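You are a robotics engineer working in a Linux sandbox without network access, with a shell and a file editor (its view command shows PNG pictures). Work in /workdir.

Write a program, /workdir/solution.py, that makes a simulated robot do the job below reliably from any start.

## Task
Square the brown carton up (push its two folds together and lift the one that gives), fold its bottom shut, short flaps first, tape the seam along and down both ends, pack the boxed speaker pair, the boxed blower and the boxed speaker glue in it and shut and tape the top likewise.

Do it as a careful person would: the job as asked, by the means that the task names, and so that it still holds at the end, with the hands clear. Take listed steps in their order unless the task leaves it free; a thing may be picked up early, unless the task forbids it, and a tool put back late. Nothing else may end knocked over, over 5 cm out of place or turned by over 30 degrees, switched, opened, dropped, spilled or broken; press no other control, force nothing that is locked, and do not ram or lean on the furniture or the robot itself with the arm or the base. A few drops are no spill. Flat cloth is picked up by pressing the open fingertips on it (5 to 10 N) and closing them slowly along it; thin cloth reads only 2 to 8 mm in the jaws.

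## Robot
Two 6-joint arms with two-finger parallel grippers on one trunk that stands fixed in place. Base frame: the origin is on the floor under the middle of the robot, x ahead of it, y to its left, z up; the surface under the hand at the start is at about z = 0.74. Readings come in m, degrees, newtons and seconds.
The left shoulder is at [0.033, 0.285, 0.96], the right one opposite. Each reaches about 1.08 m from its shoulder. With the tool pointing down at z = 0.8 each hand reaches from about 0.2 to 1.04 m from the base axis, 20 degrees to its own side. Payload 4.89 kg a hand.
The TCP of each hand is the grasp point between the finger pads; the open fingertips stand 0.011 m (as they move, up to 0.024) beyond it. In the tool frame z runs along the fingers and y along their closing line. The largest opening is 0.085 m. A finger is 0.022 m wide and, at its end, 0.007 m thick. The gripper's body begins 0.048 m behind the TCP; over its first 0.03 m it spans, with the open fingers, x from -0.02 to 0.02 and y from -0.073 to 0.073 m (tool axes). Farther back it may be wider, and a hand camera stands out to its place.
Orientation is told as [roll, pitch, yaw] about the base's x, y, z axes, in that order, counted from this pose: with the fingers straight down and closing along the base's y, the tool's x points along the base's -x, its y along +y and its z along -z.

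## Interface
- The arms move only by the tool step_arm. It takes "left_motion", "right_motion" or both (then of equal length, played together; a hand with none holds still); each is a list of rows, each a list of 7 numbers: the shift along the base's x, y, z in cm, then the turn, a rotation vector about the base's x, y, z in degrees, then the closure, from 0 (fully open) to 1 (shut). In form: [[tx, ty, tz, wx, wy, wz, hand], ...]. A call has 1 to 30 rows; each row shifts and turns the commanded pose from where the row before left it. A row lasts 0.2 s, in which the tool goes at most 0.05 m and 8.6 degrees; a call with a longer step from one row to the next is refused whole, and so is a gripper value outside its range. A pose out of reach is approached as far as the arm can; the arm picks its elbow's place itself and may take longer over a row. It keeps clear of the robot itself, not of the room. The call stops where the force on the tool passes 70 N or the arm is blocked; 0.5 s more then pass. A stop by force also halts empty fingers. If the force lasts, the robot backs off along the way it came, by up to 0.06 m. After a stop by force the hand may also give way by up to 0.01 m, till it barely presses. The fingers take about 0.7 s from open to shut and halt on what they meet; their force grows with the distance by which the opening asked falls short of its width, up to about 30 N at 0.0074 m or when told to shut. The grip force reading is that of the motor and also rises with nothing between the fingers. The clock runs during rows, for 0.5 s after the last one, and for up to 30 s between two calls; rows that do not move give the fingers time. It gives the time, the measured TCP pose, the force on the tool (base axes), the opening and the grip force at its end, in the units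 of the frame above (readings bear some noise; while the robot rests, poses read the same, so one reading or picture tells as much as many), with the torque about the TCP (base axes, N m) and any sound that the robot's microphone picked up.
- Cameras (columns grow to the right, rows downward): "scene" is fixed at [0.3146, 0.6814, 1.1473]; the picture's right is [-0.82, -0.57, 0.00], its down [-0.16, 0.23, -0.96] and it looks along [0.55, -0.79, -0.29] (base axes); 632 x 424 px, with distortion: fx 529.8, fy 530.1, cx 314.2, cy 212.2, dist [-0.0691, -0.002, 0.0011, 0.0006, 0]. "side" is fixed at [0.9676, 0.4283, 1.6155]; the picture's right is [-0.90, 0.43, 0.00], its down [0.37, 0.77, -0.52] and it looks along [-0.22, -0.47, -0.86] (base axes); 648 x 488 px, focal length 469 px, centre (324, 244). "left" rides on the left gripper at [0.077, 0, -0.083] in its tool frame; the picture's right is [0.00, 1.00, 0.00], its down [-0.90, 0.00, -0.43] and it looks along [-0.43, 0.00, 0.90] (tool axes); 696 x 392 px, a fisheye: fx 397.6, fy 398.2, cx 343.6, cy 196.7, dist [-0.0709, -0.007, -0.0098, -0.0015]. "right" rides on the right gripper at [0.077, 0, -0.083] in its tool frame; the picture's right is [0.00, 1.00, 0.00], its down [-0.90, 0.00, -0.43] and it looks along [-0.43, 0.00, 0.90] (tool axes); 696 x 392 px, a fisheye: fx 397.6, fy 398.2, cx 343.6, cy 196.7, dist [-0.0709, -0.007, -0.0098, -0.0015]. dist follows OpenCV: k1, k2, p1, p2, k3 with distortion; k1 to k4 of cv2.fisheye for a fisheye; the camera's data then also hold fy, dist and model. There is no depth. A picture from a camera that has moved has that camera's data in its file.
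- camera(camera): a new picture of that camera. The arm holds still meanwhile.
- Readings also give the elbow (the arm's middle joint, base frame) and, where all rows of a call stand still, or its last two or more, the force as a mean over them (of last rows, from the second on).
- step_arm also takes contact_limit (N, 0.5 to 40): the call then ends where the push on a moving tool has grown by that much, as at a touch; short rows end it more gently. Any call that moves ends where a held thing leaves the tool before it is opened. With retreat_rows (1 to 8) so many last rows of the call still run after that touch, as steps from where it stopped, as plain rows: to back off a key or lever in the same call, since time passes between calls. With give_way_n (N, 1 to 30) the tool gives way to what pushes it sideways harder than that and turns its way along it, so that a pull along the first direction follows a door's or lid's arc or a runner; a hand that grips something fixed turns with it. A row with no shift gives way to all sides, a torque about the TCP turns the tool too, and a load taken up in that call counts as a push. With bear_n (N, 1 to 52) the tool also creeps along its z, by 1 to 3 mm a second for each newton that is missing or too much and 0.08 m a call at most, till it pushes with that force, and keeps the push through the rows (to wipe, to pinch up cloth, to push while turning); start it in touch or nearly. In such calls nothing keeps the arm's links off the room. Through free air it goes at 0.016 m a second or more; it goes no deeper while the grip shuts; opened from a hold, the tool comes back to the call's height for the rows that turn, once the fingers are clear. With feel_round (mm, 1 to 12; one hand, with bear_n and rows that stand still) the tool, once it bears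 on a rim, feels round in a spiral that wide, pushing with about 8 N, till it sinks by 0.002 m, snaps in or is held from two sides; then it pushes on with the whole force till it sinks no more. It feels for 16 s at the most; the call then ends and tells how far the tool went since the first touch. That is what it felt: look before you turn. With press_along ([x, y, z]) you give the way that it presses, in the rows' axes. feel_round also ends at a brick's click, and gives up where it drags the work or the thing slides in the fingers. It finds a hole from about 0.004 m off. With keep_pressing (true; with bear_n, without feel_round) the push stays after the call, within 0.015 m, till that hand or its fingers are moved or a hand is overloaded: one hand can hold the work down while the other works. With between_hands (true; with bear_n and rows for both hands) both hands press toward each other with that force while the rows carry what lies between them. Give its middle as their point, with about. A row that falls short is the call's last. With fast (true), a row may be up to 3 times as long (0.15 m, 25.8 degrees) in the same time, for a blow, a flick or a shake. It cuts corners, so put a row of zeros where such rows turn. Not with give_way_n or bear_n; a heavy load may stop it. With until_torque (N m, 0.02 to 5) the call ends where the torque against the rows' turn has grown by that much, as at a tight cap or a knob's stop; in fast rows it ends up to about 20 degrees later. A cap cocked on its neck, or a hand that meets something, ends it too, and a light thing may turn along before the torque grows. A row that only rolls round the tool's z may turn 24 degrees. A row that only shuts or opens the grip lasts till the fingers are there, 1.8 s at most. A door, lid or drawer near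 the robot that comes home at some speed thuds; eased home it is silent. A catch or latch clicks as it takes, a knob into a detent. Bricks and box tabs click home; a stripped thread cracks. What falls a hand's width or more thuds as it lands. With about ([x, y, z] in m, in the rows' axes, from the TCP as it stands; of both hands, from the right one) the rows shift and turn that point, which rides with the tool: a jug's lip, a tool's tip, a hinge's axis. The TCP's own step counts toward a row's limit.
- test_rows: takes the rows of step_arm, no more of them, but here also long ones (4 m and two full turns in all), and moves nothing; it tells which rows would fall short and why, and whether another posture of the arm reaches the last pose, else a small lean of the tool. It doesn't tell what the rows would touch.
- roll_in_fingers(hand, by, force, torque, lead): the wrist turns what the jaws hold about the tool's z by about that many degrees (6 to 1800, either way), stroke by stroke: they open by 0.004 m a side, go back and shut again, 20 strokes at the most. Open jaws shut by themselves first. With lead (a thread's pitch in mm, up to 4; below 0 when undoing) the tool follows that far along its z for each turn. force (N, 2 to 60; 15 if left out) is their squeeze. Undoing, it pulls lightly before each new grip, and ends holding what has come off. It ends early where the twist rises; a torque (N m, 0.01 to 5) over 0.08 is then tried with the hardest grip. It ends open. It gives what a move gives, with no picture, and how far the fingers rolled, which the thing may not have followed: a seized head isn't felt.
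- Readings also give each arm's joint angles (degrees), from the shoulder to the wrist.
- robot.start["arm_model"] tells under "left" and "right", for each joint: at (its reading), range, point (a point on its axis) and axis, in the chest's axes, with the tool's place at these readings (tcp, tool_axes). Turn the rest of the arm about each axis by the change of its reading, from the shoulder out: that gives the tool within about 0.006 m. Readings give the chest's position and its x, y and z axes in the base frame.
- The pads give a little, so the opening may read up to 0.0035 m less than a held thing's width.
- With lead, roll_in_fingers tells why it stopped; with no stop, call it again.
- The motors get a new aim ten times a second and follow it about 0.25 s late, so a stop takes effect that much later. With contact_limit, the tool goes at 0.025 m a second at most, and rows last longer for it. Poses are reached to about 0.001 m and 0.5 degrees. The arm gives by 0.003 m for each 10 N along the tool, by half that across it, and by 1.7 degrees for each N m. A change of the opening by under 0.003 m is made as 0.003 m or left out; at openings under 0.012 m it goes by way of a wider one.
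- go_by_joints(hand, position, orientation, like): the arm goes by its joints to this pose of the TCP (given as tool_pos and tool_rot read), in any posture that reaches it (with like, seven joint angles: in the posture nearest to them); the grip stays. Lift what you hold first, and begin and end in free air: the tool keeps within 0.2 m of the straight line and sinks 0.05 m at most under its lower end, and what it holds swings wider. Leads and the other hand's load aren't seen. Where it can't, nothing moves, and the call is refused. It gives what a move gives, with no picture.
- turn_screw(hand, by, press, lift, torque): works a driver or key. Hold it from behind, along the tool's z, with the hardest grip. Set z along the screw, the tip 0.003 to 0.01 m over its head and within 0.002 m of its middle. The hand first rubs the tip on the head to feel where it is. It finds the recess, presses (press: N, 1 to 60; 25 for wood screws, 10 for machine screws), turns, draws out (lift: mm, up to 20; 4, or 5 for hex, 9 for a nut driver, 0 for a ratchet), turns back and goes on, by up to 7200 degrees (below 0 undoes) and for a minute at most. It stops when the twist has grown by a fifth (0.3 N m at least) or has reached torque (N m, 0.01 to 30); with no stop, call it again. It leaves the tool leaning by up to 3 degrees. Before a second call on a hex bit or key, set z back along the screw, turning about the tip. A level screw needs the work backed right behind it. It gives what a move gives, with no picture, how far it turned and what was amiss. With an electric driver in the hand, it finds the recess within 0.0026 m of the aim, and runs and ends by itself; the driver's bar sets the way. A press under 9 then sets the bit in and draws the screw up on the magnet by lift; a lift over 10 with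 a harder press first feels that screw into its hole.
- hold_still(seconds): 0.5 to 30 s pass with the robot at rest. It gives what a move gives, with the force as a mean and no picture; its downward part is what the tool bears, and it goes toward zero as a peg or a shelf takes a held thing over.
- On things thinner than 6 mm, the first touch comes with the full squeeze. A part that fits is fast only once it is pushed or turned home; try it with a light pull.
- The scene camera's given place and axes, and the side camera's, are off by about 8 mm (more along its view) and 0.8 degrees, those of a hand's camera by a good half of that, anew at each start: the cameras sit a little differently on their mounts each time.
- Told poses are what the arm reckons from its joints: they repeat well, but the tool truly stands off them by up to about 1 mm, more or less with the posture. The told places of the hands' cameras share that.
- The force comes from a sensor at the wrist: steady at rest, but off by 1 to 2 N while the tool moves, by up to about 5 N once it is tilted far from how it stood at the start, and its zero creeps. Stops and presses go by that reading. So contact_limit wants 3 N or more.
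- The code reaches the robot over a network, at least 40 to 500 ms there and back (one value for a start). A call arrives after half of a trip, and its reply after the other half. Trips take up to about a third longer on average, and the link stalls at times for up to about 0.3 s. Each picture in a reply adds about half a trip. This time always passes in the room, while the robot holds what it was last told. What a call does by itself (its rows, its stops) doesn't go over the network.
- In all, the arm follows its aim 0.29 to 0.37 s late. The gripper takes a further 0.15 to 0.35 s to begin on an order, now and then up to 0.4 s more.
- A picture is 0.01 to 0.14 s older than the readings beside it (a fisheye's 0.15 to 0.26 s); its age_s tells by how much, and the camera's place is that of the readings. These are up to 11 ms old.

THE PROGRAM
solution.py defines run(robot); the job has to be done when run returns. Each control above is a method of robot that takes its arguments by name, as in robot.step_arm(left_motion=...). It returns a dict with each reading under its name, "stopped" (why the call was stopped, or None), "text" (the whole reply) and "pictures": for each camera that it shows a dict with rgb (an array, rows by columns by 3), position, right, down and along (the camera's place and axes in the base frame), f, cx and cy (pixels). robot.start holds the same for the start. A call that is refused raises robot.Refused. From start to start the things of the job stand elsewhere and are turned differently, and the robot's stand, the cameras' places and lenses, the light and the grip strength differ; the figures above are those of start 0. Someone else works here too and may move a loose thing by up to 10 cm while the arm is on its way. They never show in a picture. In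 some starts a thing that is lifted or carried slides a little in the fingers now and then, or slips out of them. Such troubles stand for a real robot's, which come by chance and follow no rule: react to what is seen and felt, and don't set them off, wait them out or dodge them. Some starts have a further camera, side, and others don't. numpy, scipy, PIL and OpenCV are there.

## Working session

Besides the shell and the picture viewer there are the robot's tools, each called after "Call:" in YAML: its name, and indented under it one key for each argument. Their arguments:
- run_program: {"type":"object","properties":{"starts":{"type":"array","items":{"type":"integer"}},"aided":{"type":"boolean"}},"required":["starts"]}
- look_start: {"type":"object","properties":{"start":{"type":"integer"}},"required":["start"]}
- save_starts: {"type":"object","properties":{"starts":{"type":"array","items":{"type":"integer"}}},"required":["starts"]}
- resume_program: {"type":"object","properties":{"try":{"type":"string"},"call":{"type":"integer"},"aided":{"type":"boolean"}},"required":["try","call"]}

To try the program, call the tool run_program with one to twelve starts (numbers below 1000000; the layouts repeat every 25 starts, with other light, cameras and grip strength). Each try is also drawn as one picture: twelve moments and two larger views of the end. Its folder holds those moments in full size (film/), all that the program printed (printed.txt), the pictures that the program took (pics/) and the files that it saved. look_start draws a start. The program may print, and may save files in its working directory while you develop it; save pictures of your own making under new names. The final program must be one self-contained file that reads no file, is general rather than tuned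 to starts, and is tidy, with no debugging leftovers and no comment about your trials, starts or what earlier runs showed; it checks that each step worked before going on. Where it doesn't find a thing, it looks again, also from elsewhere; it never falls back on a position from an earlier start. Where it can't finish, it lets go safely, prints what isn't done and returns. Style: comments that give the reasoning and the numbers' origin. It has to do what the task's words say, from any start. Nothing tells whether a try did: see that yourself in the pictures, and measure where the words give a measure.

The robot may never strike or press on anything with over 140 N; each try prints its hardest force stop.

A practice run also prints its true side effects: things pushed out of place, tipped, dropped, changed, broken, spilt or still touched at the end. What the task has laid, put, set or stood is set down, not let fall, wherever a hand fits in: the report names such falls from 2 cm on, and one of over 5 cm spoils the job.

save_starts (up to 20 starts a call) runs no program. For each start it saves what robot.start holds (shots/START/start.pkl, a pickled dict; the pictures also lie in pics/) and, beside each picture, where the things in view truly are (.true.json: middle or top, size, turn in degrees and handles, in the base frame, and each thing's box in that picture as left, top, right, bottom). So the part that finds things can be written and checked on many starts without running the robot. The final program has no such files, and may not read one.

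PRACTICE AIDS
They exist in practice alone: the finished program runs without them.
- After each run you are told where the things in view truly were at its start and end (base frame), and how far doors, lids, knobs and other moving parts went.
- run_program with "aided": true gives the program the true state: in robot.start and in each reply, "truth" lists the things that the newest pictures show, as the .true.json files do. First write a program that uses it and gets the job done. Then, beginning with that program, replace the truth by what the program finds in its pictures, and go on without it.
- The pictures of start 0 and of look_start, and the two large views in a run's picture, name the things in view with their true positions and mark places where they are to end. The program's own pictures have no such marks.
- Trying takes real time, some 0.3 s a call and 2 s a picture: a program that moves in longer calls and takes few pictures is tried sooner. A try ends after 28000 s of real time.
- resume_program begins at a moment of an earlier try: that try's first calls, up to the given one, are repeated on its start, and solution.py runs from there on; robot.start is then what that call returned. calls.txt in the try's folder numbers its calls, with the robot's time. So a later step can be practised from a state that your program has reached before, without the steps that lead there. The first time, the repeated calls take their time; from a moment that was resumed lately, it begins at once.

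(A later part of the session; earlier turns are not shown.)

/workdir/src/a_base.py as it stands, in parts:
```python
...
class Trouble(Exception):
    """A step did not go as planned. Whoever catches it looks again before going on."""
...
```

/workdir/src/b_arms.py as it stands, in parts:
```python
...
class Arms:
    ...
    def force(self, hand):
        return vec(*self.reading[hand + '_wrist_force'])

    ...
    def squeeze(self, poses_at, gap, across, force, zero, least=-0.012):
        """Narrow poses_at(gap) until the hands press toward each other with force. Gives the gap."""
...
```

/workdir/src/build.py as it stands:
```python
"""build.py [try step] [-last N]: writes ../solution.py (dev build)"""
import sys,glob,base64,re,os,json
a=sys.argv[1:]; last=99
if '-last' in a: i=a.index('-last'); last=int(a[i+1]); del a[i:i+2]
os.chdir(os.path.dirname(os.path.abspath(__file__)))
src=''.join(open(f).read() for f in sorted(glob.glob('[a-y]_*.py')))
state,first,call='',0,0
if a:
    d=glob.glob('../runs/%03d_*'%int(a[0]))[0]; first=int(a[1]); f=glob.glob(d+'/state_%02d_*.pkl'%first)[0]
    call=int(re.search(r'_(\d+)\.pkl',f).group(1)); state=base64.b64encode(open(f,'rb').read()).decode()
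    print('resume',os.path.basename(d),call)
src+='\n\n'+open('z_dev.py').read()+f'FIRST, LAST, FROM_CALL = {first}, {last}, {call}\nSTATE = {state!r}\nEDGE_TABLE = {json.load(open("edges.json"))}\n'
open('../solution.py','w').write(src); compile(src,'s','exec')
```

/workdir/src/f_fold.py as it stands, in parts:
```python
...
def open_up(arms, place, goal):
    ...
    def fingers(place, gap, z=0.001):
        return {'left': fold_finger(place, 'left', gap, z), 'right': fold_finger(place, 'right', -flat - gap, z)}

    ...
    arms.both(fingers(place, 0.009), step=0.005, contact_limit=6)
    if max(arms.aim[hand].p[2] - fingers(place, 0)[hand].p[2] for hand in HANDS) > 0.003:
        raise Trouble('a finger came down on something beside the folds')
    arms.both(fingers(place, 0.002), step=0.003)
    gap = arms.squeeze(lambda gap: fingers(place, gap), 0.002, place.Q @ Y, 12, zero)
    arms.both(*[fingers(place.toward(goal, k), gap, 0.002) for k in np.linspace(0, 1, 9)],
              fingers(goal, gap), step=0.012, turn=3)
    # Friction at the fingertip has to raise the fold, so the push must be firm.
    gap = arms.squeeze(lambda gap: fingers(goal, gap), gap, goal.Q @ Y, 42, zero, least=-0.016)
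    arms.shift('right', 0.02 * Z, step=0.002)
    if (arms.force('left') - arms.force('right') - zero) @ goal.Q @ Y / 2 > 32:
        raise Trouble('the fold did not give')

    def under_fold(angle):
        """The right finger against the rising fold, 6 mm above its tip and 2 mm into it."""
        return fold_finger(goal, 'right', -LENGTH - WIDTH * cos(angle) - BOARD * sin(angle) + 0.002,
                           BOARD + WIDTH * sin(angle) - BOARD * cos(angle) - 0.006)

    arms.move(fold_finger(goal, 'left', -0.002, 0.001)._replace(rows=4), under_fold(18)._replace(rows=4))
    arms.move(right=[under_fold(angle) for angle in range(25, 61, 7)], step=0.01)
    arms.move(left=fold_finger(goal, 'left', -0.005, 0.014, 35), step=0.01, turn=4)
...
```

```bash
cd /workdir && cat src/g_tools.py src/h_plan.py src/i_job.py
```

```text
# ---------------------------------------------------------------------------------------------
# Handling the boxes
# ---------------------------------------------------------------------------------------------

def slide(arms, top, offsets, force=7):
    """Press a left fingertip on top of a thing and draw it over the table.

    The tip holds better (friction about 0.5) than the table (0.3), and the hand can lean far
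    out, so this also fetches what cannot be gripped from above.
    """
    heading = bearing(outward('left', top))
    for lean in range(15, 61, 5):
        # Leaning far, the camera goes on the upper side to stay clear of the table.
        spin = 0 if lean <= 30 else 160
        R = rot(Z, heading) @ rot(Y, -lean) @ DOWN @ rot(Z, spin)
        pose = tips(top, R, 0.0, 0.011 * cos(spin))
        if span('left', raised(pose, 0.03)) < STRETCH - 0.005:
            break
    arms.move(left=[raised(pose, 0.15), raised(pose, 0.025)])
    if not arms.move(left=raised(pose, -0.007), step=0.004, contact_limit=4):
        arms.move(left=raised(pose, 0.12))
        raise Trouble('the thing to slide is not under the finger')
    for offset in offsets:
        arms.shift('left', offset, step=0.012, bear_n=force, press_along=[0, 0, -1])
    arms.shift('left', 0.02 * Z, step=0.01)
    arms.shift('left', 0.12 * Z)


# How each box is packed: the place of its middle along the carton, what it lies on (height over
# the table), how far from its middle it is gripped, and how far the hand leans back. The open
# hand only fits on the carton's centre line, so the small boxes go on the long one; all keep to
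# the far part, where the near flap does not sweep when it is creased. Offsets and leans keep the
# camera off the near flap and the hand's back off the far one.
Berth = namedtuple('Berth', 'x floor offset lean')
BERTHS = {'speaker pair': Berth(0.019, 0.007, 0.0, 0),
          'blower': Berth(0.004, 0.037, 0.012, 0),
          'speaker glue': Berth(0.074, 0.037, 0.0, 15)}


def box_grip(name, place, floor=0.0, width=None):
    """The left hand's pose on a box at place, with its tips 9 mm over the box's underside."""
    berth, size = BERTHS[name], BOXES[name]
    pose = tips(place.at(berth.offset, 0, floor + 0.009 + 0.011 * sin(berth.lean)),
                place.Q @ rot(Y, -berth.lean) @ DOWN, size[1])
    return pose._replace(width=width)


def pick_box(arms, name, place):
    width = BOXES[name][1]
    grip = box_grip(name, place, width=width + 0.018)
    arms.move(left=[raised(grip, 0.15), raised(grip, 0.04)])
    touched = arms.move(left=grip, step=0.005, contact_limit=5)
    if not touched:
        arms.set_opening('left', 0.0)
    if touched or abs(arms.opening('left') - width + 0.001) > 0.004:
        arms.set_opening('left', grip.width)
        arms.move(left=raised(grip, 0.15))
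        raise Trouble(f'the {name} is not between the fingers')
    arms.holding.add('left')
    arms.shift('left', 0.05 * Z, step=0.02)


def stow_box(arms, name, carton):
    """Carry the held box over the raised flaps and set it down in its berth."""
    berth = BERTHS[name]
    grip = box_grip(name, Place(*carton.at(berth.x, 0, 0)[:2], carton.place.heading), berth.floor)
    over = raised(grip, carton.rim + FLAP + 0.018 - berth.floor)
    here = arms.aim['left']
    arms.move(left=[Pose(vec(*here.p[:2], over.p[2])), over])
    arms.move(left=raised(grip, -0.012), step=0.005, contact_limit=4)
    short = arms.aim['left'].p[2] - grip.p[2]
    if short > 0.012:
        arms.move(left=over, step=0.02)
        raise Trouble(f'the {name} met something {short:.3f} m over its berth')
    arms.holding.discard('left')
    arms.set_opening('left', BOXES[name][1] + 0.01)
    arms.shift('left', 0.03 * Z, step=0.01)
    arms.move(left=raised(over, 0.01), step=0.025)


# ---------------------------------------------------------------------------------------------
# Handling the tape gun. A grip is the right hand's pose in the gun's frame.
# ---------------------------------------------------------------------------------------------

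def hand_on_gun(grip, roller, axes):
    """The hand's pose that has the gun's roller at a point and the gun's frame along axes."""
    return Pose(roller + axes @ (grip.p - ROLLER), axes @ grip.R)


def gun_axes(Q, tilt):
    """The gun nose down with its roller across the seam; tilt swings the nose away from the robot."""
    return Q @ rot(Y, -tilt) @ np.column_stack([-Z, X, -Y])


def take_gun(arms, place):
    """Lift the gun by the front of its handle. Gives the grip that it should settle in.

    Its weight turns it nose down between the pads until the handle's end rests against the palm.
    """
    for lean in range(0, 36, 5):
        grip = Pose(place.at(-0.043 - 0.0003 * lean, HANDLE[1], GUN_HEIGHT + 0.00005 * lean),
                    place.Q @ rot(Y, -lean) @ DOWN, 0.048)
        if span('right', raised(grip, 0.05)) < STRETCH - 0.005:
            break
    back = -grip.R[:, 2]
    arms.move(right=[grip._replace(p=grip.p + 0.15 * back - 0.01 * place.Q @ X), grip._replace(p=grip.p + 0.05 * back)])
    touched = arms.move(right=grip, step=0.005, contact_limit=6)
    if not touched:
        arms.set_opening('right', 0.0)
    if touched or not 0.017 < arms.opening('right') < 0.027:
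        arms.set_opening('right', grip.width)
        arms.shift('right', 0.15 * back)
        raise Trouble("the gun's handle is not between the fingers")
    arms.holding.add('right')
    arms.shift('right', 0.03 * Z, step=0.005)
    arms.shift('right', 0.17 * Z, step=0.02)
    return Pose(vec(-0.0555, HANDLE[1], -0.006), rot(Y, -35) @ DOWN)


def return_gun(arms, grip, place):
    level = hand_on_gun(grip, place.at(*(ROLLER + GUN_HEIGHT * Z)), place.Q)
    arms.move(right=[raised(level, 0.17), raised(level, 0.03)], step=0.03)
    arms.move(right=raised(level, -0.008), step=0.004, contact_limit=6)
    arms.holding.discard('right')
    arms.set_opening('right', 0.048)
    arms.shift('right', -0.08 * level.R[:, 2], step=0.02)
    arms.shift('right', 0.1 * Z)


def tape_seam(arms, carton, grip):
    """Roll tape up the far end, along the seam and down the near end, and cut it there.

    The left hand holds the flaps shut and the carton still: first across the seam at the near
    end, then, once the tape holds the flaps, beside the roller's way. Tape only sticks under
    about 4 N, and the gun turns in the fingers from about 11 N on, so the roller bears with 7.
    """
    Q, bearing_force, tail = carton.Q, 7.0, -0.062

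    def across_seam(z):
        return tips(carton.at(-0.055, 0, z), Q @ rot(Y, -25) @ DOWN, 0.08, 0.011)

    def beside_seam(y, z):
        return tips(carton.at(0, y, z), Q @ rot(X, -45) @ rot(Z, 90) @ DOWN, 0.08, -0.011)

    def hold_down(*poses):
        arms.move(left=list(poses[:-1]))
        zero = arms.force('left')
        arms.move(left=poses[-1], step=0.008)
        arms.press('left', -Z, 22, zero)

    def gun_at(x, z, tilt, y=0.0):
        return hand_on_gun(grip, carton.at(x, y, z), gun_axes(Q, tilt))

    def roll(x, z, tilt, way=None, stiffness=None):
        """Roll to a point, then bear along way. Gives how much further that took the roller."""
        arms.move(right=gun_at(x, z, tilt), step=0.005, turn=4)
        return 0.0 if way is None else arms.press('right', Q @ way, bearing_force, weight, stiffness)

    hold_down(across_seam(0.12), across_seam(0.075), across_seam(0.004))
    arms.move(right=[gun_at(0.15, 0.0, -5, -0.16), gun_at(0.15, -0.03, -5), gun_at(0.145, tail, -5)])
    arms.rest()
    weight, arms.heard = arms.force('right'), ''

    x = END + ROLLER_RADIUS - 0.003
    for z in (tail, -0.04, -0.02, -0.003):
        x -= roll(x, z, -5, -X, 800)
    roll(x, 0.006, -5)
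    z = 0.011
    for x in (END - 0.006, 0.06, 0.01):
        z -= roll(x, z, -5, -Z, 3000)

    arms.shift('left', 0.015 * Z, step=0.005)
    arms.shift('left', 0.03 * Z)
    hold_down(Pose(arms.aim['left'].p + Q @ vec(0, 0.16, 0.02)), beside_seam(0.12, 0.05),
              beside_seam(0.055, 0.015), beside_seam(0.055, 0.003))

    # Tilted by 62 degrees the roll clears the rim while the roller goes down the near end.
    for x, tilt in ((-0.02, 20), (-0.05, 45), (-0.075, 62), (-END + 0.008, 62)):
        z -= roll(x, z, tilt, -Z, 3000)
    x = -END - BOARD / 2 - ROLLER_RADIUS
    roll(x + 0.006, z - 0.001, 62)
    roll(x - 0.001, z - 0.006, 62)
    roll(x - 0.002, -0.004, 62)
    x += 0.002
    for z in (-0.01, -0.025, -0.042, tail + 0.003):
        x += roll(x, z, 62, X, 1200)

    # Tilting back brings the blade onto the tape.
    for tilt in (48, 44, 41, 38, 35):
        roll(x - 0.005, z, tilt)
        if 'snap' in arms.heard:
            break
    arms.move(right=gun_at(x - 0.04, z, 45), step=0.01)
    arms.shift('left', 0.015 * Z, step=0.005)
    arms.move(left=beside_seam(0.17, 0.12))
    arms.move(right=[gun_at(-0.15, 0.05, 45, -0.03), gun_at(0.05, 0.05, 10, -0.22)])
    if 'snap' not in arms.heard:
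        raise Trouble('the tape was not cut')


# ---------------------------------------------------------------------------------------------
# Making room: the boxes go to the left, where they are out of the way and can be picked up
# ---------------------------------------------------------------------------------------------

def outline(heading, size):
    """Points around a rectangle about the origin, 25 mm apart at most."""
    corners = [vec(sx * size[0], sy * size[1], 0) / 2 for sx, sy in ((1, 1), (-1, 1), (-1, -1), (1, -1))]
    points = [np.linspace(a, b, math.ceil(norm(b - a) / 0.025), endpoint=False)
              for a, b in zip(corners, corners[1:] + corners[:1])]
    return (np.vstack(points) @ rot(Z, heading).T)[:, :2]


def distance_to(points, place, size):
    """How far points lie outside a rectangle (below zero: inside)."""
    over = np.abs((points - place[:2]) @ place.Q[:2, :2]) - np.asarray(size[:2]) / 2
    return norm(np.maximum(over, 0)) + np.minimum(over.max(-1), 0)


def flat_footprint(carton):
    return (Place(*carton.place.at(0, -(LENGTH + WIDTH) / 2, 0)[:2], carton.place.heading),
            (HEIGHT + 2 * FLAP, LENGTH + WIDTH))


def shortfall(wanted, value):
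    return np.maximum(0, wanted - value)


def plan_room(boxes, table, obstacles):
    """Where the boxes should lie, as they are turned now; those that lie well stay."""
    grid = np.stack(np.meshgrid(np.arange(0.5, 1.05, 0.01), np.arange(0.1, 0.5, 0.01)), -1).reshape(-1, 2)
    spots, shapes, costs = {}, {}, {}
    for name, place in boxes.items():
        spots[name] = np.vstack([place[:2], grid])
        shapes[name] = spots[name][:, None] + outline(place.heading, BOXES[name])
        way = norm(spots[name] - place[:2])
        # The hands work up to y = 0.15 beside the carton; an upright hand reaches 0.88 m out.
        cost = (10 * shortfall(0.15, shapes[name][..., 1].min(1))
                + 20 * shortfall(0.025, table.margin(shapes[name]).min(1))
                + 8 * shortfall(norm(spots[name] - (MIRROR @ SHOULDER)[:2]), 0.88)
                + 0.05 * way + 0.08 * (way > 0))
        for obstacle in obstacles:
            cost += 10 * shortfall(0.05, distance_to(shapes[name], *obstacle).min(1))
        costs[name] = cost

    def cost_among(name, others):
        # A finger needs 20 mm between two boxes; ask for more, as sliding is not exact.
        return costs[name] + sum(6 * shortfall(0.035, distance_to(shapes[name], place, BOXES[other]).min(1))
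                                 for other, place in others.items() if other != name)

    best, chance = (np.inf, boxes), np.random.default_rng(0)
    for attempt in range(12):
        picks = {name: 0 if attempt == 0 else chance.choice(np.argsort(costs[name])[:150]) for name in boxes}
        for name in list(chance.permutation(list(boxes))) * 3:
            plan = {n: Place(*spots[n][picks[n]], boxes[n].heading) for n in boxes}
            picks[name] = cost_among(name, plan).argmin()
        plan = {n: Place(*spots[n][picks[n]], boxes[n].heading) for n in boxes}
        total = sum(costs[n][picks[n]] + cost_among(n, plan)[picks[n]] for n in boxes)
        best = min(best, (total, plan), key=lambda entry: entry[0])
    return best[1]


def next_slide(boxes, plan, obstacles):
    """The box that can go to its planned place most freely, and the legs of its way."""
    options = []
    for name, place in boxes.items():
        x, y = vec(*plan[name][:2]) - place[:2]
        if math.hypot(x, y) < 0.001:
            continue
        others = obstacles + [(boxes[other], BOXES[other]) for other in boxes if other != name]
        for bend in ((x / 2, y / 2), (0, y), (x, 0), (x / 2, y), (x, y / 2)):
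            way = np.vstack([np.linspace((0, 0), bend, 12), np.linspace(bend, (x, y), 12)])
            swept = place[:2] + way[:, None] + outline(place.heading, BOXES[name])
            rub = sum(shortfall(0.01, distance_to(swept, *other).min(1)).sum() for other in others)
            legs = [vec(*bend, 0), vec(x - bend[0], y - bend[1], 0)]
            options.append((rub + 0.01 * sum(map(norm, legs)), name, legs))
    return min(options, key=lambda option: option[0])[1:] if options else None


# ---------------------------------------------------------------------------------------------
# The job
# ---------------------------------------------------------------------------------------------

class Job:
    def __init__(self, robot):
        self.arms = Arms(robot)
        self.eyes = Eyes(self.arms)
        self.table = self.carton = self.gun = self.gun_home = self.bench = self.grip = None
        self.boxes = {}

    def steps(self):
        return [('look the table over', self.survey),
                ('make room', self.make_room),
                ('square the carton up', self.square),
                ('stand it on its head', self.upend),
                ("fold the bottom's short flaps", self.fold_short),
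                ("fold the bottom's long flaps", self.fold_long),
                ('tape the bottom', self.tape),
                ('turn the carton over', self.turn_over),
                ('pack the boxes', self.pack),
                ("fold the top's short flaps", self.fold_short),
                ("fold the top's long flaps", self.fold_long),
                ('tape the top', self.tape)]

    def look(self, **expected):
        self.carton = self.eyes.carton(self.carton._replace(**expected))
        return self.carton

    def survey(self):
        self.table, self.carton, self.boxes, self.gun = self.eyes.survey()
        self.gun_home = self.gun
        # Turned by -22 degrees, both ends of the seam are within the gun hand's range.
        self.bench = Place(self.table.edge(-0.06) + 0.1, -0.06, -22)

    def make_room(self):
        for _ in range(8):
            obstacles = [flat_footprint(self.carton)]
            move = next_slide(self.boxes, plan_room(self.boxes, self.table, obstacles), obstacles)
            if not move:
                return
            name, legs = move
            place = self.boxes[name]
            slide(self.arms, place.at(0, 0, BOXES[name][2]), [leg for leg in legs if norm(leg) > 0.001])
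            self.boxes[name] = Place(*(place.at(0, 0, 0) + sum(legs))[:2], place.heading)
            self.boxes = self.eyes.boxes(self.boxes, name)

    def square(self):
        gun = np.vstack([self.gun.at(*ROLL)[:2] + ROLL_RADIUS * vec(cos(a), sin(a)) for a in range(0, 360, 20)]
                        + [self.gun.at(*(HANDLE + vec(x, 0.012, 0)))[:2] for x in (-0.065, 0, 0.065)])
        place = self.look().place
        room = distance_to(gun, *flat_footprint(self.carton)).min()
        if room < 0.05:
            slide(self.arms, place.at(0, -0.03, 0.007), [(0.06 - room) * Y])
            place = self.look().place
        goal = Place(self.bench.x, max(-0.05, gun[:, 1].max() + 0.055 + LENGTH + WIDTH), 0)
        open_up(self.arms, place, goal)
        self.look(place=goal, corner=50)
        overbend(self.arms, self.carton, 135)
        self.look(corner=90)

    def upend(self):
        lying = self.carton.place
        middle = Place(*lying.at(0, -LENGTH / 2 - WIDTH / 2 * cos(self.carton.corner), 0)[:2], lying.heading)
        goal = self.bench._replace(heading=10)
        quarter_turn(self.arms, middle, FLANK + BOARD / 2, goal, HEIGHT / 2 + FLAP - 0.001, END + BOARD / 2, 0.17)
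        self.look(stance='upended', place=goal._replace(heading=goal.heading - 90))
        swivel(self.arms, self.carton, self.bench)
        self.look(place=self.bench)

    def fold_short(self):
        bend_short_flaps(self.arms, self.look())
        crease_near_flap(self.arms, self.look(flaps=(0, 50, 0, 50)))
        self.look(flaps=(0, 50, 0, 95))

    def fold_long(self):
        fold_long_flaps(self.arms, self.carton)
        self.look(flaps=(45, 88, 45, 95))

    def tape(self):
        self.gun = self.eyes.gun(self.gun)
        self.grip = self.eyes.grip(take_gun(self.arms, self.gun))
        tape_seam(self.arms, self.look(), self.grip)
        return_gun(self.arms, self.eyes.grip(self.grip), self.gun_home)
        self.look(flaps=(90, 90, 90, 95))
        self.eyes.tape(self.carton)

    def turn_over(self):
        half, midway = FLANK + BOARD / 2, self.bench._replace(heading=-10)
        quarter_turn(self.arms, self.carton.place, HEIGHT / 2 + FLAP - 0.001, midway, END + BOARD / 2, half, 0.18)
        quarter_turn(self.arms, midway, END + BOARD / 2, self.bench, (HEIGHT + BOARD) / 2, half, 0.15)
        self.look(stance='upright', place=self.bench, corner=180 - self.carton.corner, flaps=(0, 0, 0, 0))

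    def pack(self):
        for name in BOXES:
            self.boxes = self.eyes.boxes(self.boxes, name)
            place = self.boxes[name]
            period = 90 if name == 'speaker glue' else 180
            pick_box(self.arms, name, place._replace(heading=nearest_angle(place.heading, self.bench.heading, period)))
            stow_box(self.arms, name, self.carton)
            del self.boxes[name]
            self.eyes.packed(self.carton, name)
            self.look()


def run(robot):
    job = Job(robot)
    for name, step in job.steps():
        step()
```

```bash
cd /workdir && python src/build.py && ls runs | tail -3 && df -h . | tail -1
```

```text
040_start24
041_start24
042_start24
/dev/vda        252G  1.9G   80G   3% /
```

Call:
run_program:
  starts: [24]
  aided: true

```text
start 24: the program ran to its end; ended at 95 s after 67 calls; force stops 0; side effects: spares carton right is still touched; spares carton back is still touched; spares carton left is still touched; picture: runs/043_start24/film.png
truly, at the start (base frame, m): brown carton middle [0.704, -0.16, 0.742], turned -90.0 degrees; boxed speaker pair middle [0.946, -0.048, 0.755], turned -102.0 degrees; brown carton inside top [0.659, -0.16, 0.818], turned -90.0 degrees; boxed blower middle [0.713, 0.082, 0.755], turned -160.0 degrees; boxed speaker glue middle [0.812, 0.091, 0.758], turned -96.0 degrees; brown carton right bottom flap middle [0.619, -0.345, 0.744], turned to -0.0 degrees (shut 90.0, open 0.0); brown carton back bottom flap middle [0.615, -0.31, 0.751], turned to 0.0 degrees (shut 90.0, open 0.0); brown carton back wall middle [0.704, -0.31, 0.751], turned to 178.0 degrees (shut 90.0, open 0.0); brown carton back top flap middle [0.793, -0.31, 0.751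], turned to 0.0 degrees (shut 90.0, open 0.0); red tape gun middle [0.818, -0.589, 0.769], turned 13.0 degrees; brown carton front bottom flap middle [0.615, -0.16, 0.742], turned to 0.0 degrees (shut 90.0, open 0.0); brown carton left bottom flap middle [0.619, -0.125, 0.748], turned to 0.0 degrees (shut 90.0, open 0.0); brown carton left wall middle [0.704, -0.125, 0.748], turned to 2.0 degrees (shut 90.0, open 0.0); brown carton front top flap middle [0.793, -0.16, 0.742], turned to 0.0 degrees (shut 90.0, open 0.0); brown carton left top flap middle [0.789, -0.125, 0.748], turned to 0.0 degrees (shut 90.0, open 0.0)
truly, at the end (base frame, m): brown carton middle [0.682, -0.16, 0.742], turned -90.0 degrees; boxed speaker pair middle [0.922, 0.234, 0.755], turned -102.0 degrees; brown carton inside top [0.637, -0.16, 0.818], turned -90.0 degrees; boxed blower middle [0.701, 0.186, 0.755], turned -160.0 degrees; boxed speaker glue middle [0.812, 0.178, 0.758], turned -96.0 degrees; brown carton left wall middle [0.682, -0.124, 0.759], turned to 10.5 degrees (shut 90.0, open 0.0); brown carton right wall middle [0.681, -0.345, 0.755], turned to 10.4 degrees (shut 90.0, open 0.0); brown carton left top flap middle [0.767, -0.124, 0.759], turned to 0.0 degrees (shut 90.0, open 0.0); brown carton left bottom flap middle [0.597, -0.124, 0.759], turned to 0.0 degrees (shut 90.0, open 0.0); brown carton back wall middle [0.682, -0.308, 0.773], turned to 169.6 degrees (shut 90.0, open 0.0); brown carton right bottom flap middle [0.597, -0.344, 0.755], turned to -0.0 degrees (shut 90.0, open 0.0); brown carton right top flap middle [0.766, -0.345, 0.755], turned to -0.0 degrees (shut 90.0, open 0.0); brown carton back bottom flap middle [0.593, -0.308, 0.773], turned to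 0.0 degrees (shut 90.0, open 0.0); brown carton back top flap middle [0.77, -0.308, 0.773], turned to 0.0 degrees (shut 90.0, open 0.0); brown carton front top flap middle [0.771, -0.161, 0.742], turned to 0.0 degrees (shut 90.0, open 0.0); brown carton front bottom flap middle [0.593, -0.16, 0.742], turned to 0.0 degrees (shut 90.0, open 0.0)
truly, parts that move: brown carton right bottom flap turns from 90 (shut) to 0 (open) degrees: -0 at the start, -0 to -0 on the way, -0 at the end; brown carton back bottom flap turns from 90 (shut) to 0 (open) degrees: 0 at the start, 0 to 0 on the way, 0 at the end; brown carton back wall turns from 90 (shut) to 0 (open) degrees: 178 at the start, 169.6 to 178 on the way, 169.6 at the end; brown carton back top flap turns from 90 (shut) to 0 (open) degrees: 0 at the start, 0 to 0 on the way, 0 at the end; brown carton front bottom flap turns from 90 (shut) to 0 (open) degrees: 0 at the start, 0 to 0 on the way, 0 at the end; brown carton left bottom flap turns from 90 (shut) to 0 (open) degrees: 0 at the start, 0 to 0 on the way, 0 at the end; brown carton left wall turns from 90 (shut) to 0 (open) degrees: 2 at the start, 2 to 10.5 on the way, 10.5 at the end; brown carton front top flap turns from 90 (shut) to 0 (open) degrees: 0 at the start, 0 to 0 on the way, 0 at the end
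[0] STEP 0 look the table over t=0
[22] STEP 1 make room t=22
[31] speaker glue (0.810 0.180 -96.0) (0.812 0.178 -96.0)
[40] blower (0.700 0.190 -160.0) (0.701 0.186 -160.0)
[49] speaker pair (0.920 0.240 -102.0) (0.922 0.234 -102.0)
[49] STEP 2 square the carton up t=69
[53] look (lying (0.704 -0.050 0.000) 2.0 (0.000 0.000 0.000 0.000))
[67] TROUBLE the fold did not give ((square 958) (open_up 464))
```

```bash
cd /workdir && tail -16 runs/043_start24/trace.txt
```

```text
47 shoot:384<boxes:413 L p[0.834,0.258,0.989] F[0,0,0] w0.085 C[0.704,-0.16,0.742] y-90 t0 a2 b0/-0/0/0 t0/0/0/-0  
50 shoot:384<carton:407 L p[0.562,-0.031,1.063] F[0,0,0] w0.085 R p[0.568,-0.381,1.055] F[1,-1,0] w0.085 C[0.704,-0.16,0.742] y-90 t0 a2 b0/-0/0/0 t0/0/0/-0  
54 open_up:451<square:958 L p[0.704,-0.03,0.815] F[-1,0,1] w0.000 R p[0.704,-0.44,0.815] F[0,0,0] w0.000 C[0.704,-0.16,0.742] y-90 t0 a2 b0/-0/0/0 t0/0/0/-0  
55 open_up:453<square:958 L p[0.705,-0.03,0.766] F[0,0,0] w0.000 R p[0.704,-0.44,0.766] F[0,0,0] w0.000 C[0.704,-0.16,0.742] y-90 t0 a2 b0/-0/0/0 t0/0/0/-0  
56 open_up:456<square:958 L p[0.704,-0.037,0.766] F[0,0,0] w0.000 R p[0.704,-0.433,0.765] F[0,-1,0] w0.000 C[0.704,-0.16,0.742] y-90 t0 a2 b0/-0/0/0 t0/0/0/-0  
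57 squeeze:290<open_up:457 L p[0.704,-0.039,0.766] F[0,0,0] w0.000 R p[0.704,-0.432,0.766] F[0,-1,1] w0.000 C[0.704,-0.16,0.742] y-90 t0 a2 b0/-0/0/0 t0/0/0/-0  
58 squeeze:290<open_up:457 L p[0.704,-0.039,0.766] F[0,4,1] w0.000 R p[0.704,-0.431,0.766] F[0,-5,0] w0.000 C[0.704,-0.16,0.742] y-90 t0 a2 b0/-0/0/0 t0/0/0/-0  
59 squeeze:290<open_up:457 L p[0.705,-0.039,0.766] F[0,7,1] w0.000 R p[0.705,-0.431,0.766] F[-1,-8,2] w0.000 C[0.704,-0.16,0.742] y-90 t0 a2 b0/-0/0/0 t0/0/0/-0  
60 squeeze:290<open_up:457 L p[0.704,-0.039,0.766] F[0,9,1] w0.000 R p[0.704,-0.431,0.766] F[0,-10,0] w0.000 C[0.704,-0.16,0.742] y-90 t0 a2 b0/-0/0/0 t0/0/0/-0  
61 squeeze:290<open_up:457 L p[0.705,-0.039,0.766] F[0,10,2] w0.000 R p[0.705,-0.431,0.766] F[0,-12,1] w0.000 C[0.704,-0.16,0.742] y-90 t0 a2 b0/-0/0/0 t0/0/0/-0  
62 open_up:458<square:958 L p[0.681,-0.039,0.766] F[0,10,1] w0.000 R p[0.681,-0.431,0.766] F[0,-10,1] w0.000 C[0.681,-0.16,0.742] y-90 t0 a2 b0/-0/0/0 t0/0/0/-0  
63 squeeze:290<open_up:461 L p[0.681,-0.039,0.766] F[-1,20,2] w0.000 R p[0.68,-0.43,0.766] F[-1,-20,1] w0.000 C[0.681,-0.16,0.742] y-90 t0 a2 b0/-0/0/0 t0/0/0/-0  
64 squeeze:290<open_up:461 L p[0.682,-0.039,0.766] F[-1,31,4] w0.000 R p[0.681,-0.43,0.766] F[0,-32,0] w0.000 C[0.681,-0.16,0.742] y-90 t0 a2 b0/-0/0/0 t0/0/0/-0  
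65 squeeze:290<open_up:461 L p[0.682,-0.04,0.766] F[-1,36,5] w0.000 R p[0.681,-0.43,0.766] F[0,-35,0] w0.000 C[0.681,-0.16,0.742] y-90 t0 a2 b0/-0/0/0 t0/0/0/-0  
66 squeeze:290<open_up:461 L p[0.682,-0.04,0.766] F[-2,38,5] w0.000 R p[0.681,-0.43,0.766] F[0,-38,0] w0.000 C[0.681,-0.16,0.742] y-90 t0 a2 b0/-0/0/0 t0/0/0/-0  
67 open_up:462<square:958 R p[0.681,-0.429,0.788] F[0,-35,3] w0.000 C[0.682,-0.16,0.742] y-90 t0 a10 b0/-0/0/0 t0/0/0/-0  
```

View /workdir/runs/043_start24/film.png

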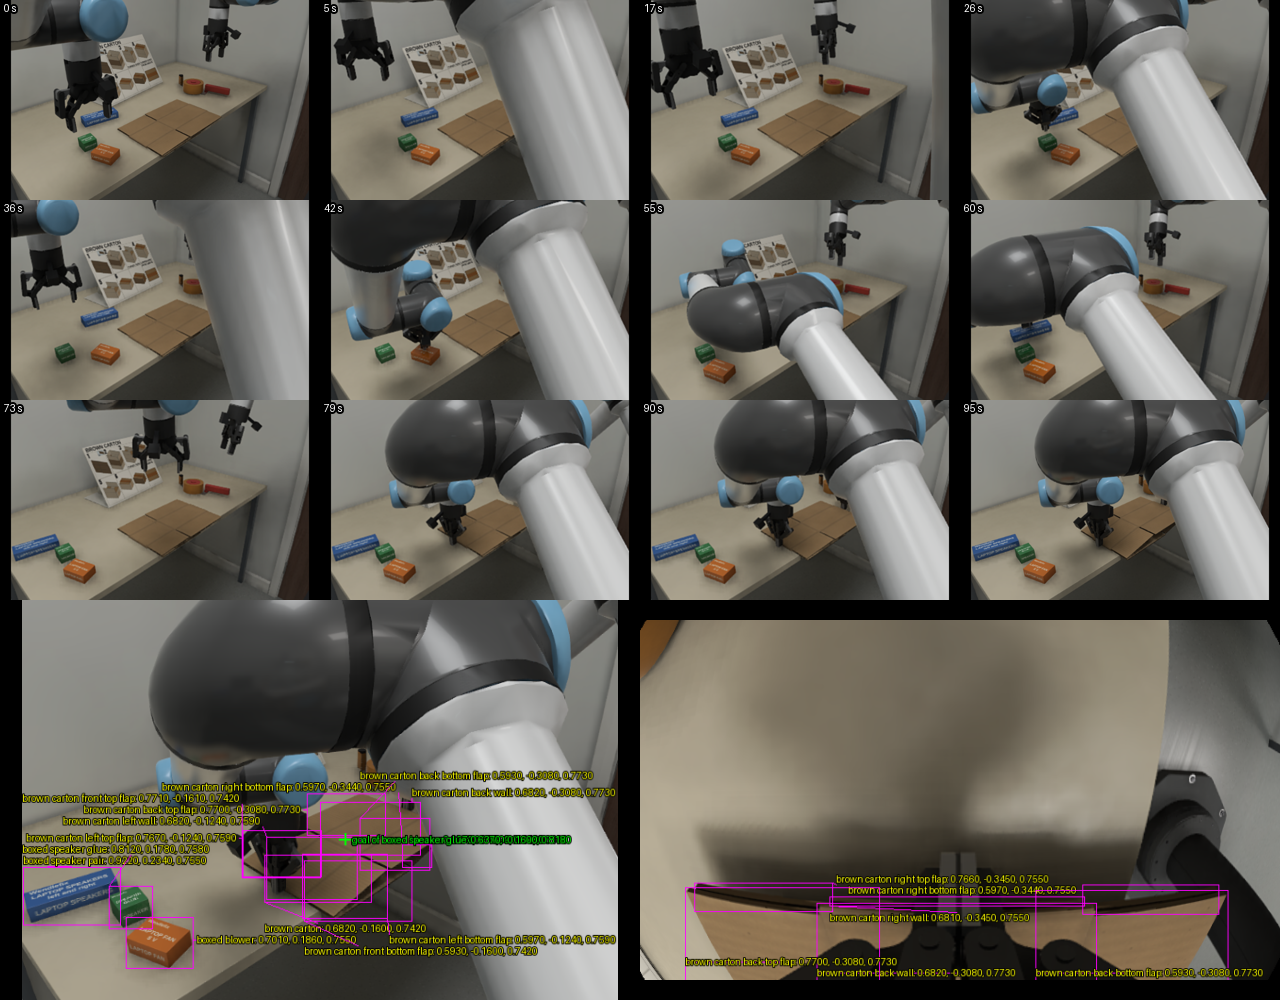

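```bash
cd /workdir && python - <<'E'
import re
p='src/f_fold.py'; s=open(p).read()
s=s.replace("""    if (arms.force('left') - arms.force('right') - zero) @ goal.Q @ Y / 2 > 32:
        raise Trouble('the fold did not give')
""","")
s=s.replace("    gap = arms.squeeze(lambda gap: fingers(goal, gap), gap, goal.Q @ Y, 42","    arms.squeeze(lambda gap: fingers(goal, gap), gap, goal.Q @ Y, 42")
open(p,'w').write(s)
E
python src/build.py 43 2
```

```text
resume 043_start24 49
```

Call:
resume_program:
  try: "043_start24"
  call: 49
  aided: true

```text
start 24: the program ran to its end; ended at 376 s after 174 calls; force stops 0; side effects: spares carton back bottom is still touched; spares carton front bottom is still touched; spares gun is still touched; picture: runs/044_start24/film.png
truly, at the start (base frame, m): brown carton middle [0.704, -0.16, 0.742], turned -90.0 degrees; boxed speaker pair middle [0.946, -0.048, 0.755], turned -102.0 degrees; brown carton inside top [0.659, -0.16, 0.818], turned -90.0 degrees; boxed blower middle [0.713, 0.082, 0.755], turned -160.0 degrees; boxed speaker glue middle [0.812, 0.091, 0.758], turned -96.0 degrees; brown carton right bottom flap middle [0.619, -0.345, 0.744], turned to -0.0 degrees (shut 90.0, open 0.0); brown carton back bottom flap middle [0.615, -0.31, 0.751], turned to 0.0 degrees (shut 90.0, open 0.0); brown carton back wall middle [0.704, -0.31, 0.751], turned to 178.0 degrees (shut 90.0, open 0.0); brown carton back top flap middle [0.793, -0.31, 0.751], turned to 0.0 degrees (shut 90.0, open 0.0); red tape gun middle [0.818, -0.589, 0.769], turned 13.0 degrees; brown carton front bottom flap middle [0.615, -0.16, 0.742], turned to 0.0 degrees (shut 90.0, open 0.0); brown carton left bottom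 flap middle [0.619, -0.125, 0.748], turned to 0.0 degrees (shut 90.0, open 0.0); brown carton left wall middle [0.704, -0.125, 0.748], turned to 2.0 degrees (shut 90.0, open 0.0); brown carton front top flap middle [0.793, -0.16, 0.742], turned to 0.0 degrees (shut 90.0, open 0.0); brown carton left top flap middle [0.789, -0.125, 0.748], turned to 0.0 degrees (shut 90.0, open 0.0)
truly, at the end (base frame, m): brown carton middle [0.646, -0.125, 0.866], turned -18.0 degrees; boxed speaker pair middle [0.922, 0.234, 0.755], turned -102.0 degrees; brown carton inside top [0.67, -0.052, 0.911], turned -18.0 degrees; boxed blower middle [0.701, 0.186, 0.755], turned -160.0 degrees; boxed speaker glue middle [0.812, 0.178, 0.758], turned -96.0 degrees; brown carton left bottom flap middle [0.602, -0.031, 0.912], turned to 92.0 degrees (shut 90.0, open 0.0); brown carton front bottom flap middle [0.658, -0.089, 0.917], turned to 90.3 degrees (shut 90.0, open 0.0); brown carton back bottom flap middle [0.688, -0.017, 0.917], turned to 90.3 degrees (shut 90.0, open 0.0); red tape gun middle [0.81, -0.099, 1.046], turned -42.0 degrees; brown carton left wall middle [0.567, -0.018, 0.866], turned to 87.4 degrees (shut 90.0, open 0.0); brown carton back wall middle [0.7, 0.019, 0.867], turned to 92.6 degrees (shut 90.0, open 0.0); brown carton right bottom flap middle [0.743, -0.074, 0.913], turned to 90.0 degrees (shut 90.0, open 0.0); brown carton left top flap middle [0.567, -0.018, 0.781], turned to 0.0 degrees (shut 90.0, open 0.0); brown carton right wall middle [0.779, -0.088, 0.867], turned to 87.4 degrees (shut 90.0, open 0.0); brown carton front top flap middle [0.646, -0.124, 0.778], turned to 1.8 degrees (shut 90.0, open 0.0); brown carton back top flap middle [0.7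, 0.019, 0.778], turned to 0.9 degrees (shut 90.0, open 0.0)
truly, parts that move: brown carton right bottom flap turns from 90 (shut) to 0 (open) degrees: -0 at the start, -0 to 100.9 on the way, 90 at the end; brown carton back bottom flap turns from 90 (shut) to 0 (open) degrees: 0 at the start, -1.5 to 90.5 on the way, 90.3 at the end; brown carton back wall turns from 90 (shut) to 0 (open) degrees: 178 at the start, 45 to 178 on the way, 92.6 at the end; brown carton back top flap turns from 90 (shut) to 0 (open) degrees: 0 at the start, 0 to 2.4 on the way, 0.9 at the end; brown carton front bottom flap turns from 90 (shut) to 0 (open) degrees: 0 at the start, -1.5 to 90.3 on the way, 90.3 at the end; brown carton left bottom flap turns from 90 (shut) to 0 (open) degrees: 0 at the start, 0 to 167.2 on the way, 92 at the end; brown carton left wall turns from 90 (shut) to 0 (open) degrees: 2 at the start, 2 to 135 on the way, 87.4 at the end; brown carton front top flap turns from 90 (shut) to 0 (open) degrees: 0 at the start, 0 to 1.9 on the way, 1.8 at the end
[49] STEP 2 square the carton up t=0
[53] look (lying (0.704 -0.050 0.000) 2.0 (0.000 0.000 0.000 0.000))
[76] look (lying (0.680 -0.054 0.000) 41.4 (0.000 0.000 0.000 0.000))
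[87] look (lying (0.681 -0.056 0.000) 81.0 (0.000 0.000 0.000 0.000))
[87] STEP 3 stand it on its head t=144
[104] look (upended (0.680 -0.059 -80.0) 90.1 (0.000 -0.000 0.000 0.000))
[113] look (upended (0.680 -0.059 -22.0) 89.4 (0.000 0.700 0.000 0.400))
[113] STEP 4 fold the bottom's short flaps t=193
[117] look (upended (0.680 -0.059 -22.0) 89.4 (0.000 0.700 0.000 0.400))
[125] look (upended (0.671 -0.057 -23.0) 87.4 (-1.5 50.5 -1.5 48.5))
[134] look (upended (0.675 -0.050 -19.0) 87.1 (-1.100 50.3 -1.400 118.8))
[134] STEP 5 fold the bottom's long flaps t=241
[169] look (upended (0.674 -0.052 -18.0) 87.5 (51.4 88.7 52.8 92.1))
[169] STEP 6 tape the bottom t=298
[181] grip (-0.055 -0.018 -0.007) 34.7
[184] look (upended (0.674 -0.052 -18.0) 87.5 (51.4 88.7 52.8 92.1))
[223] TROUBLE the right hand found nothing to press on ((tape 982) (tape_seam 791) (roll 778) (press 277))
```

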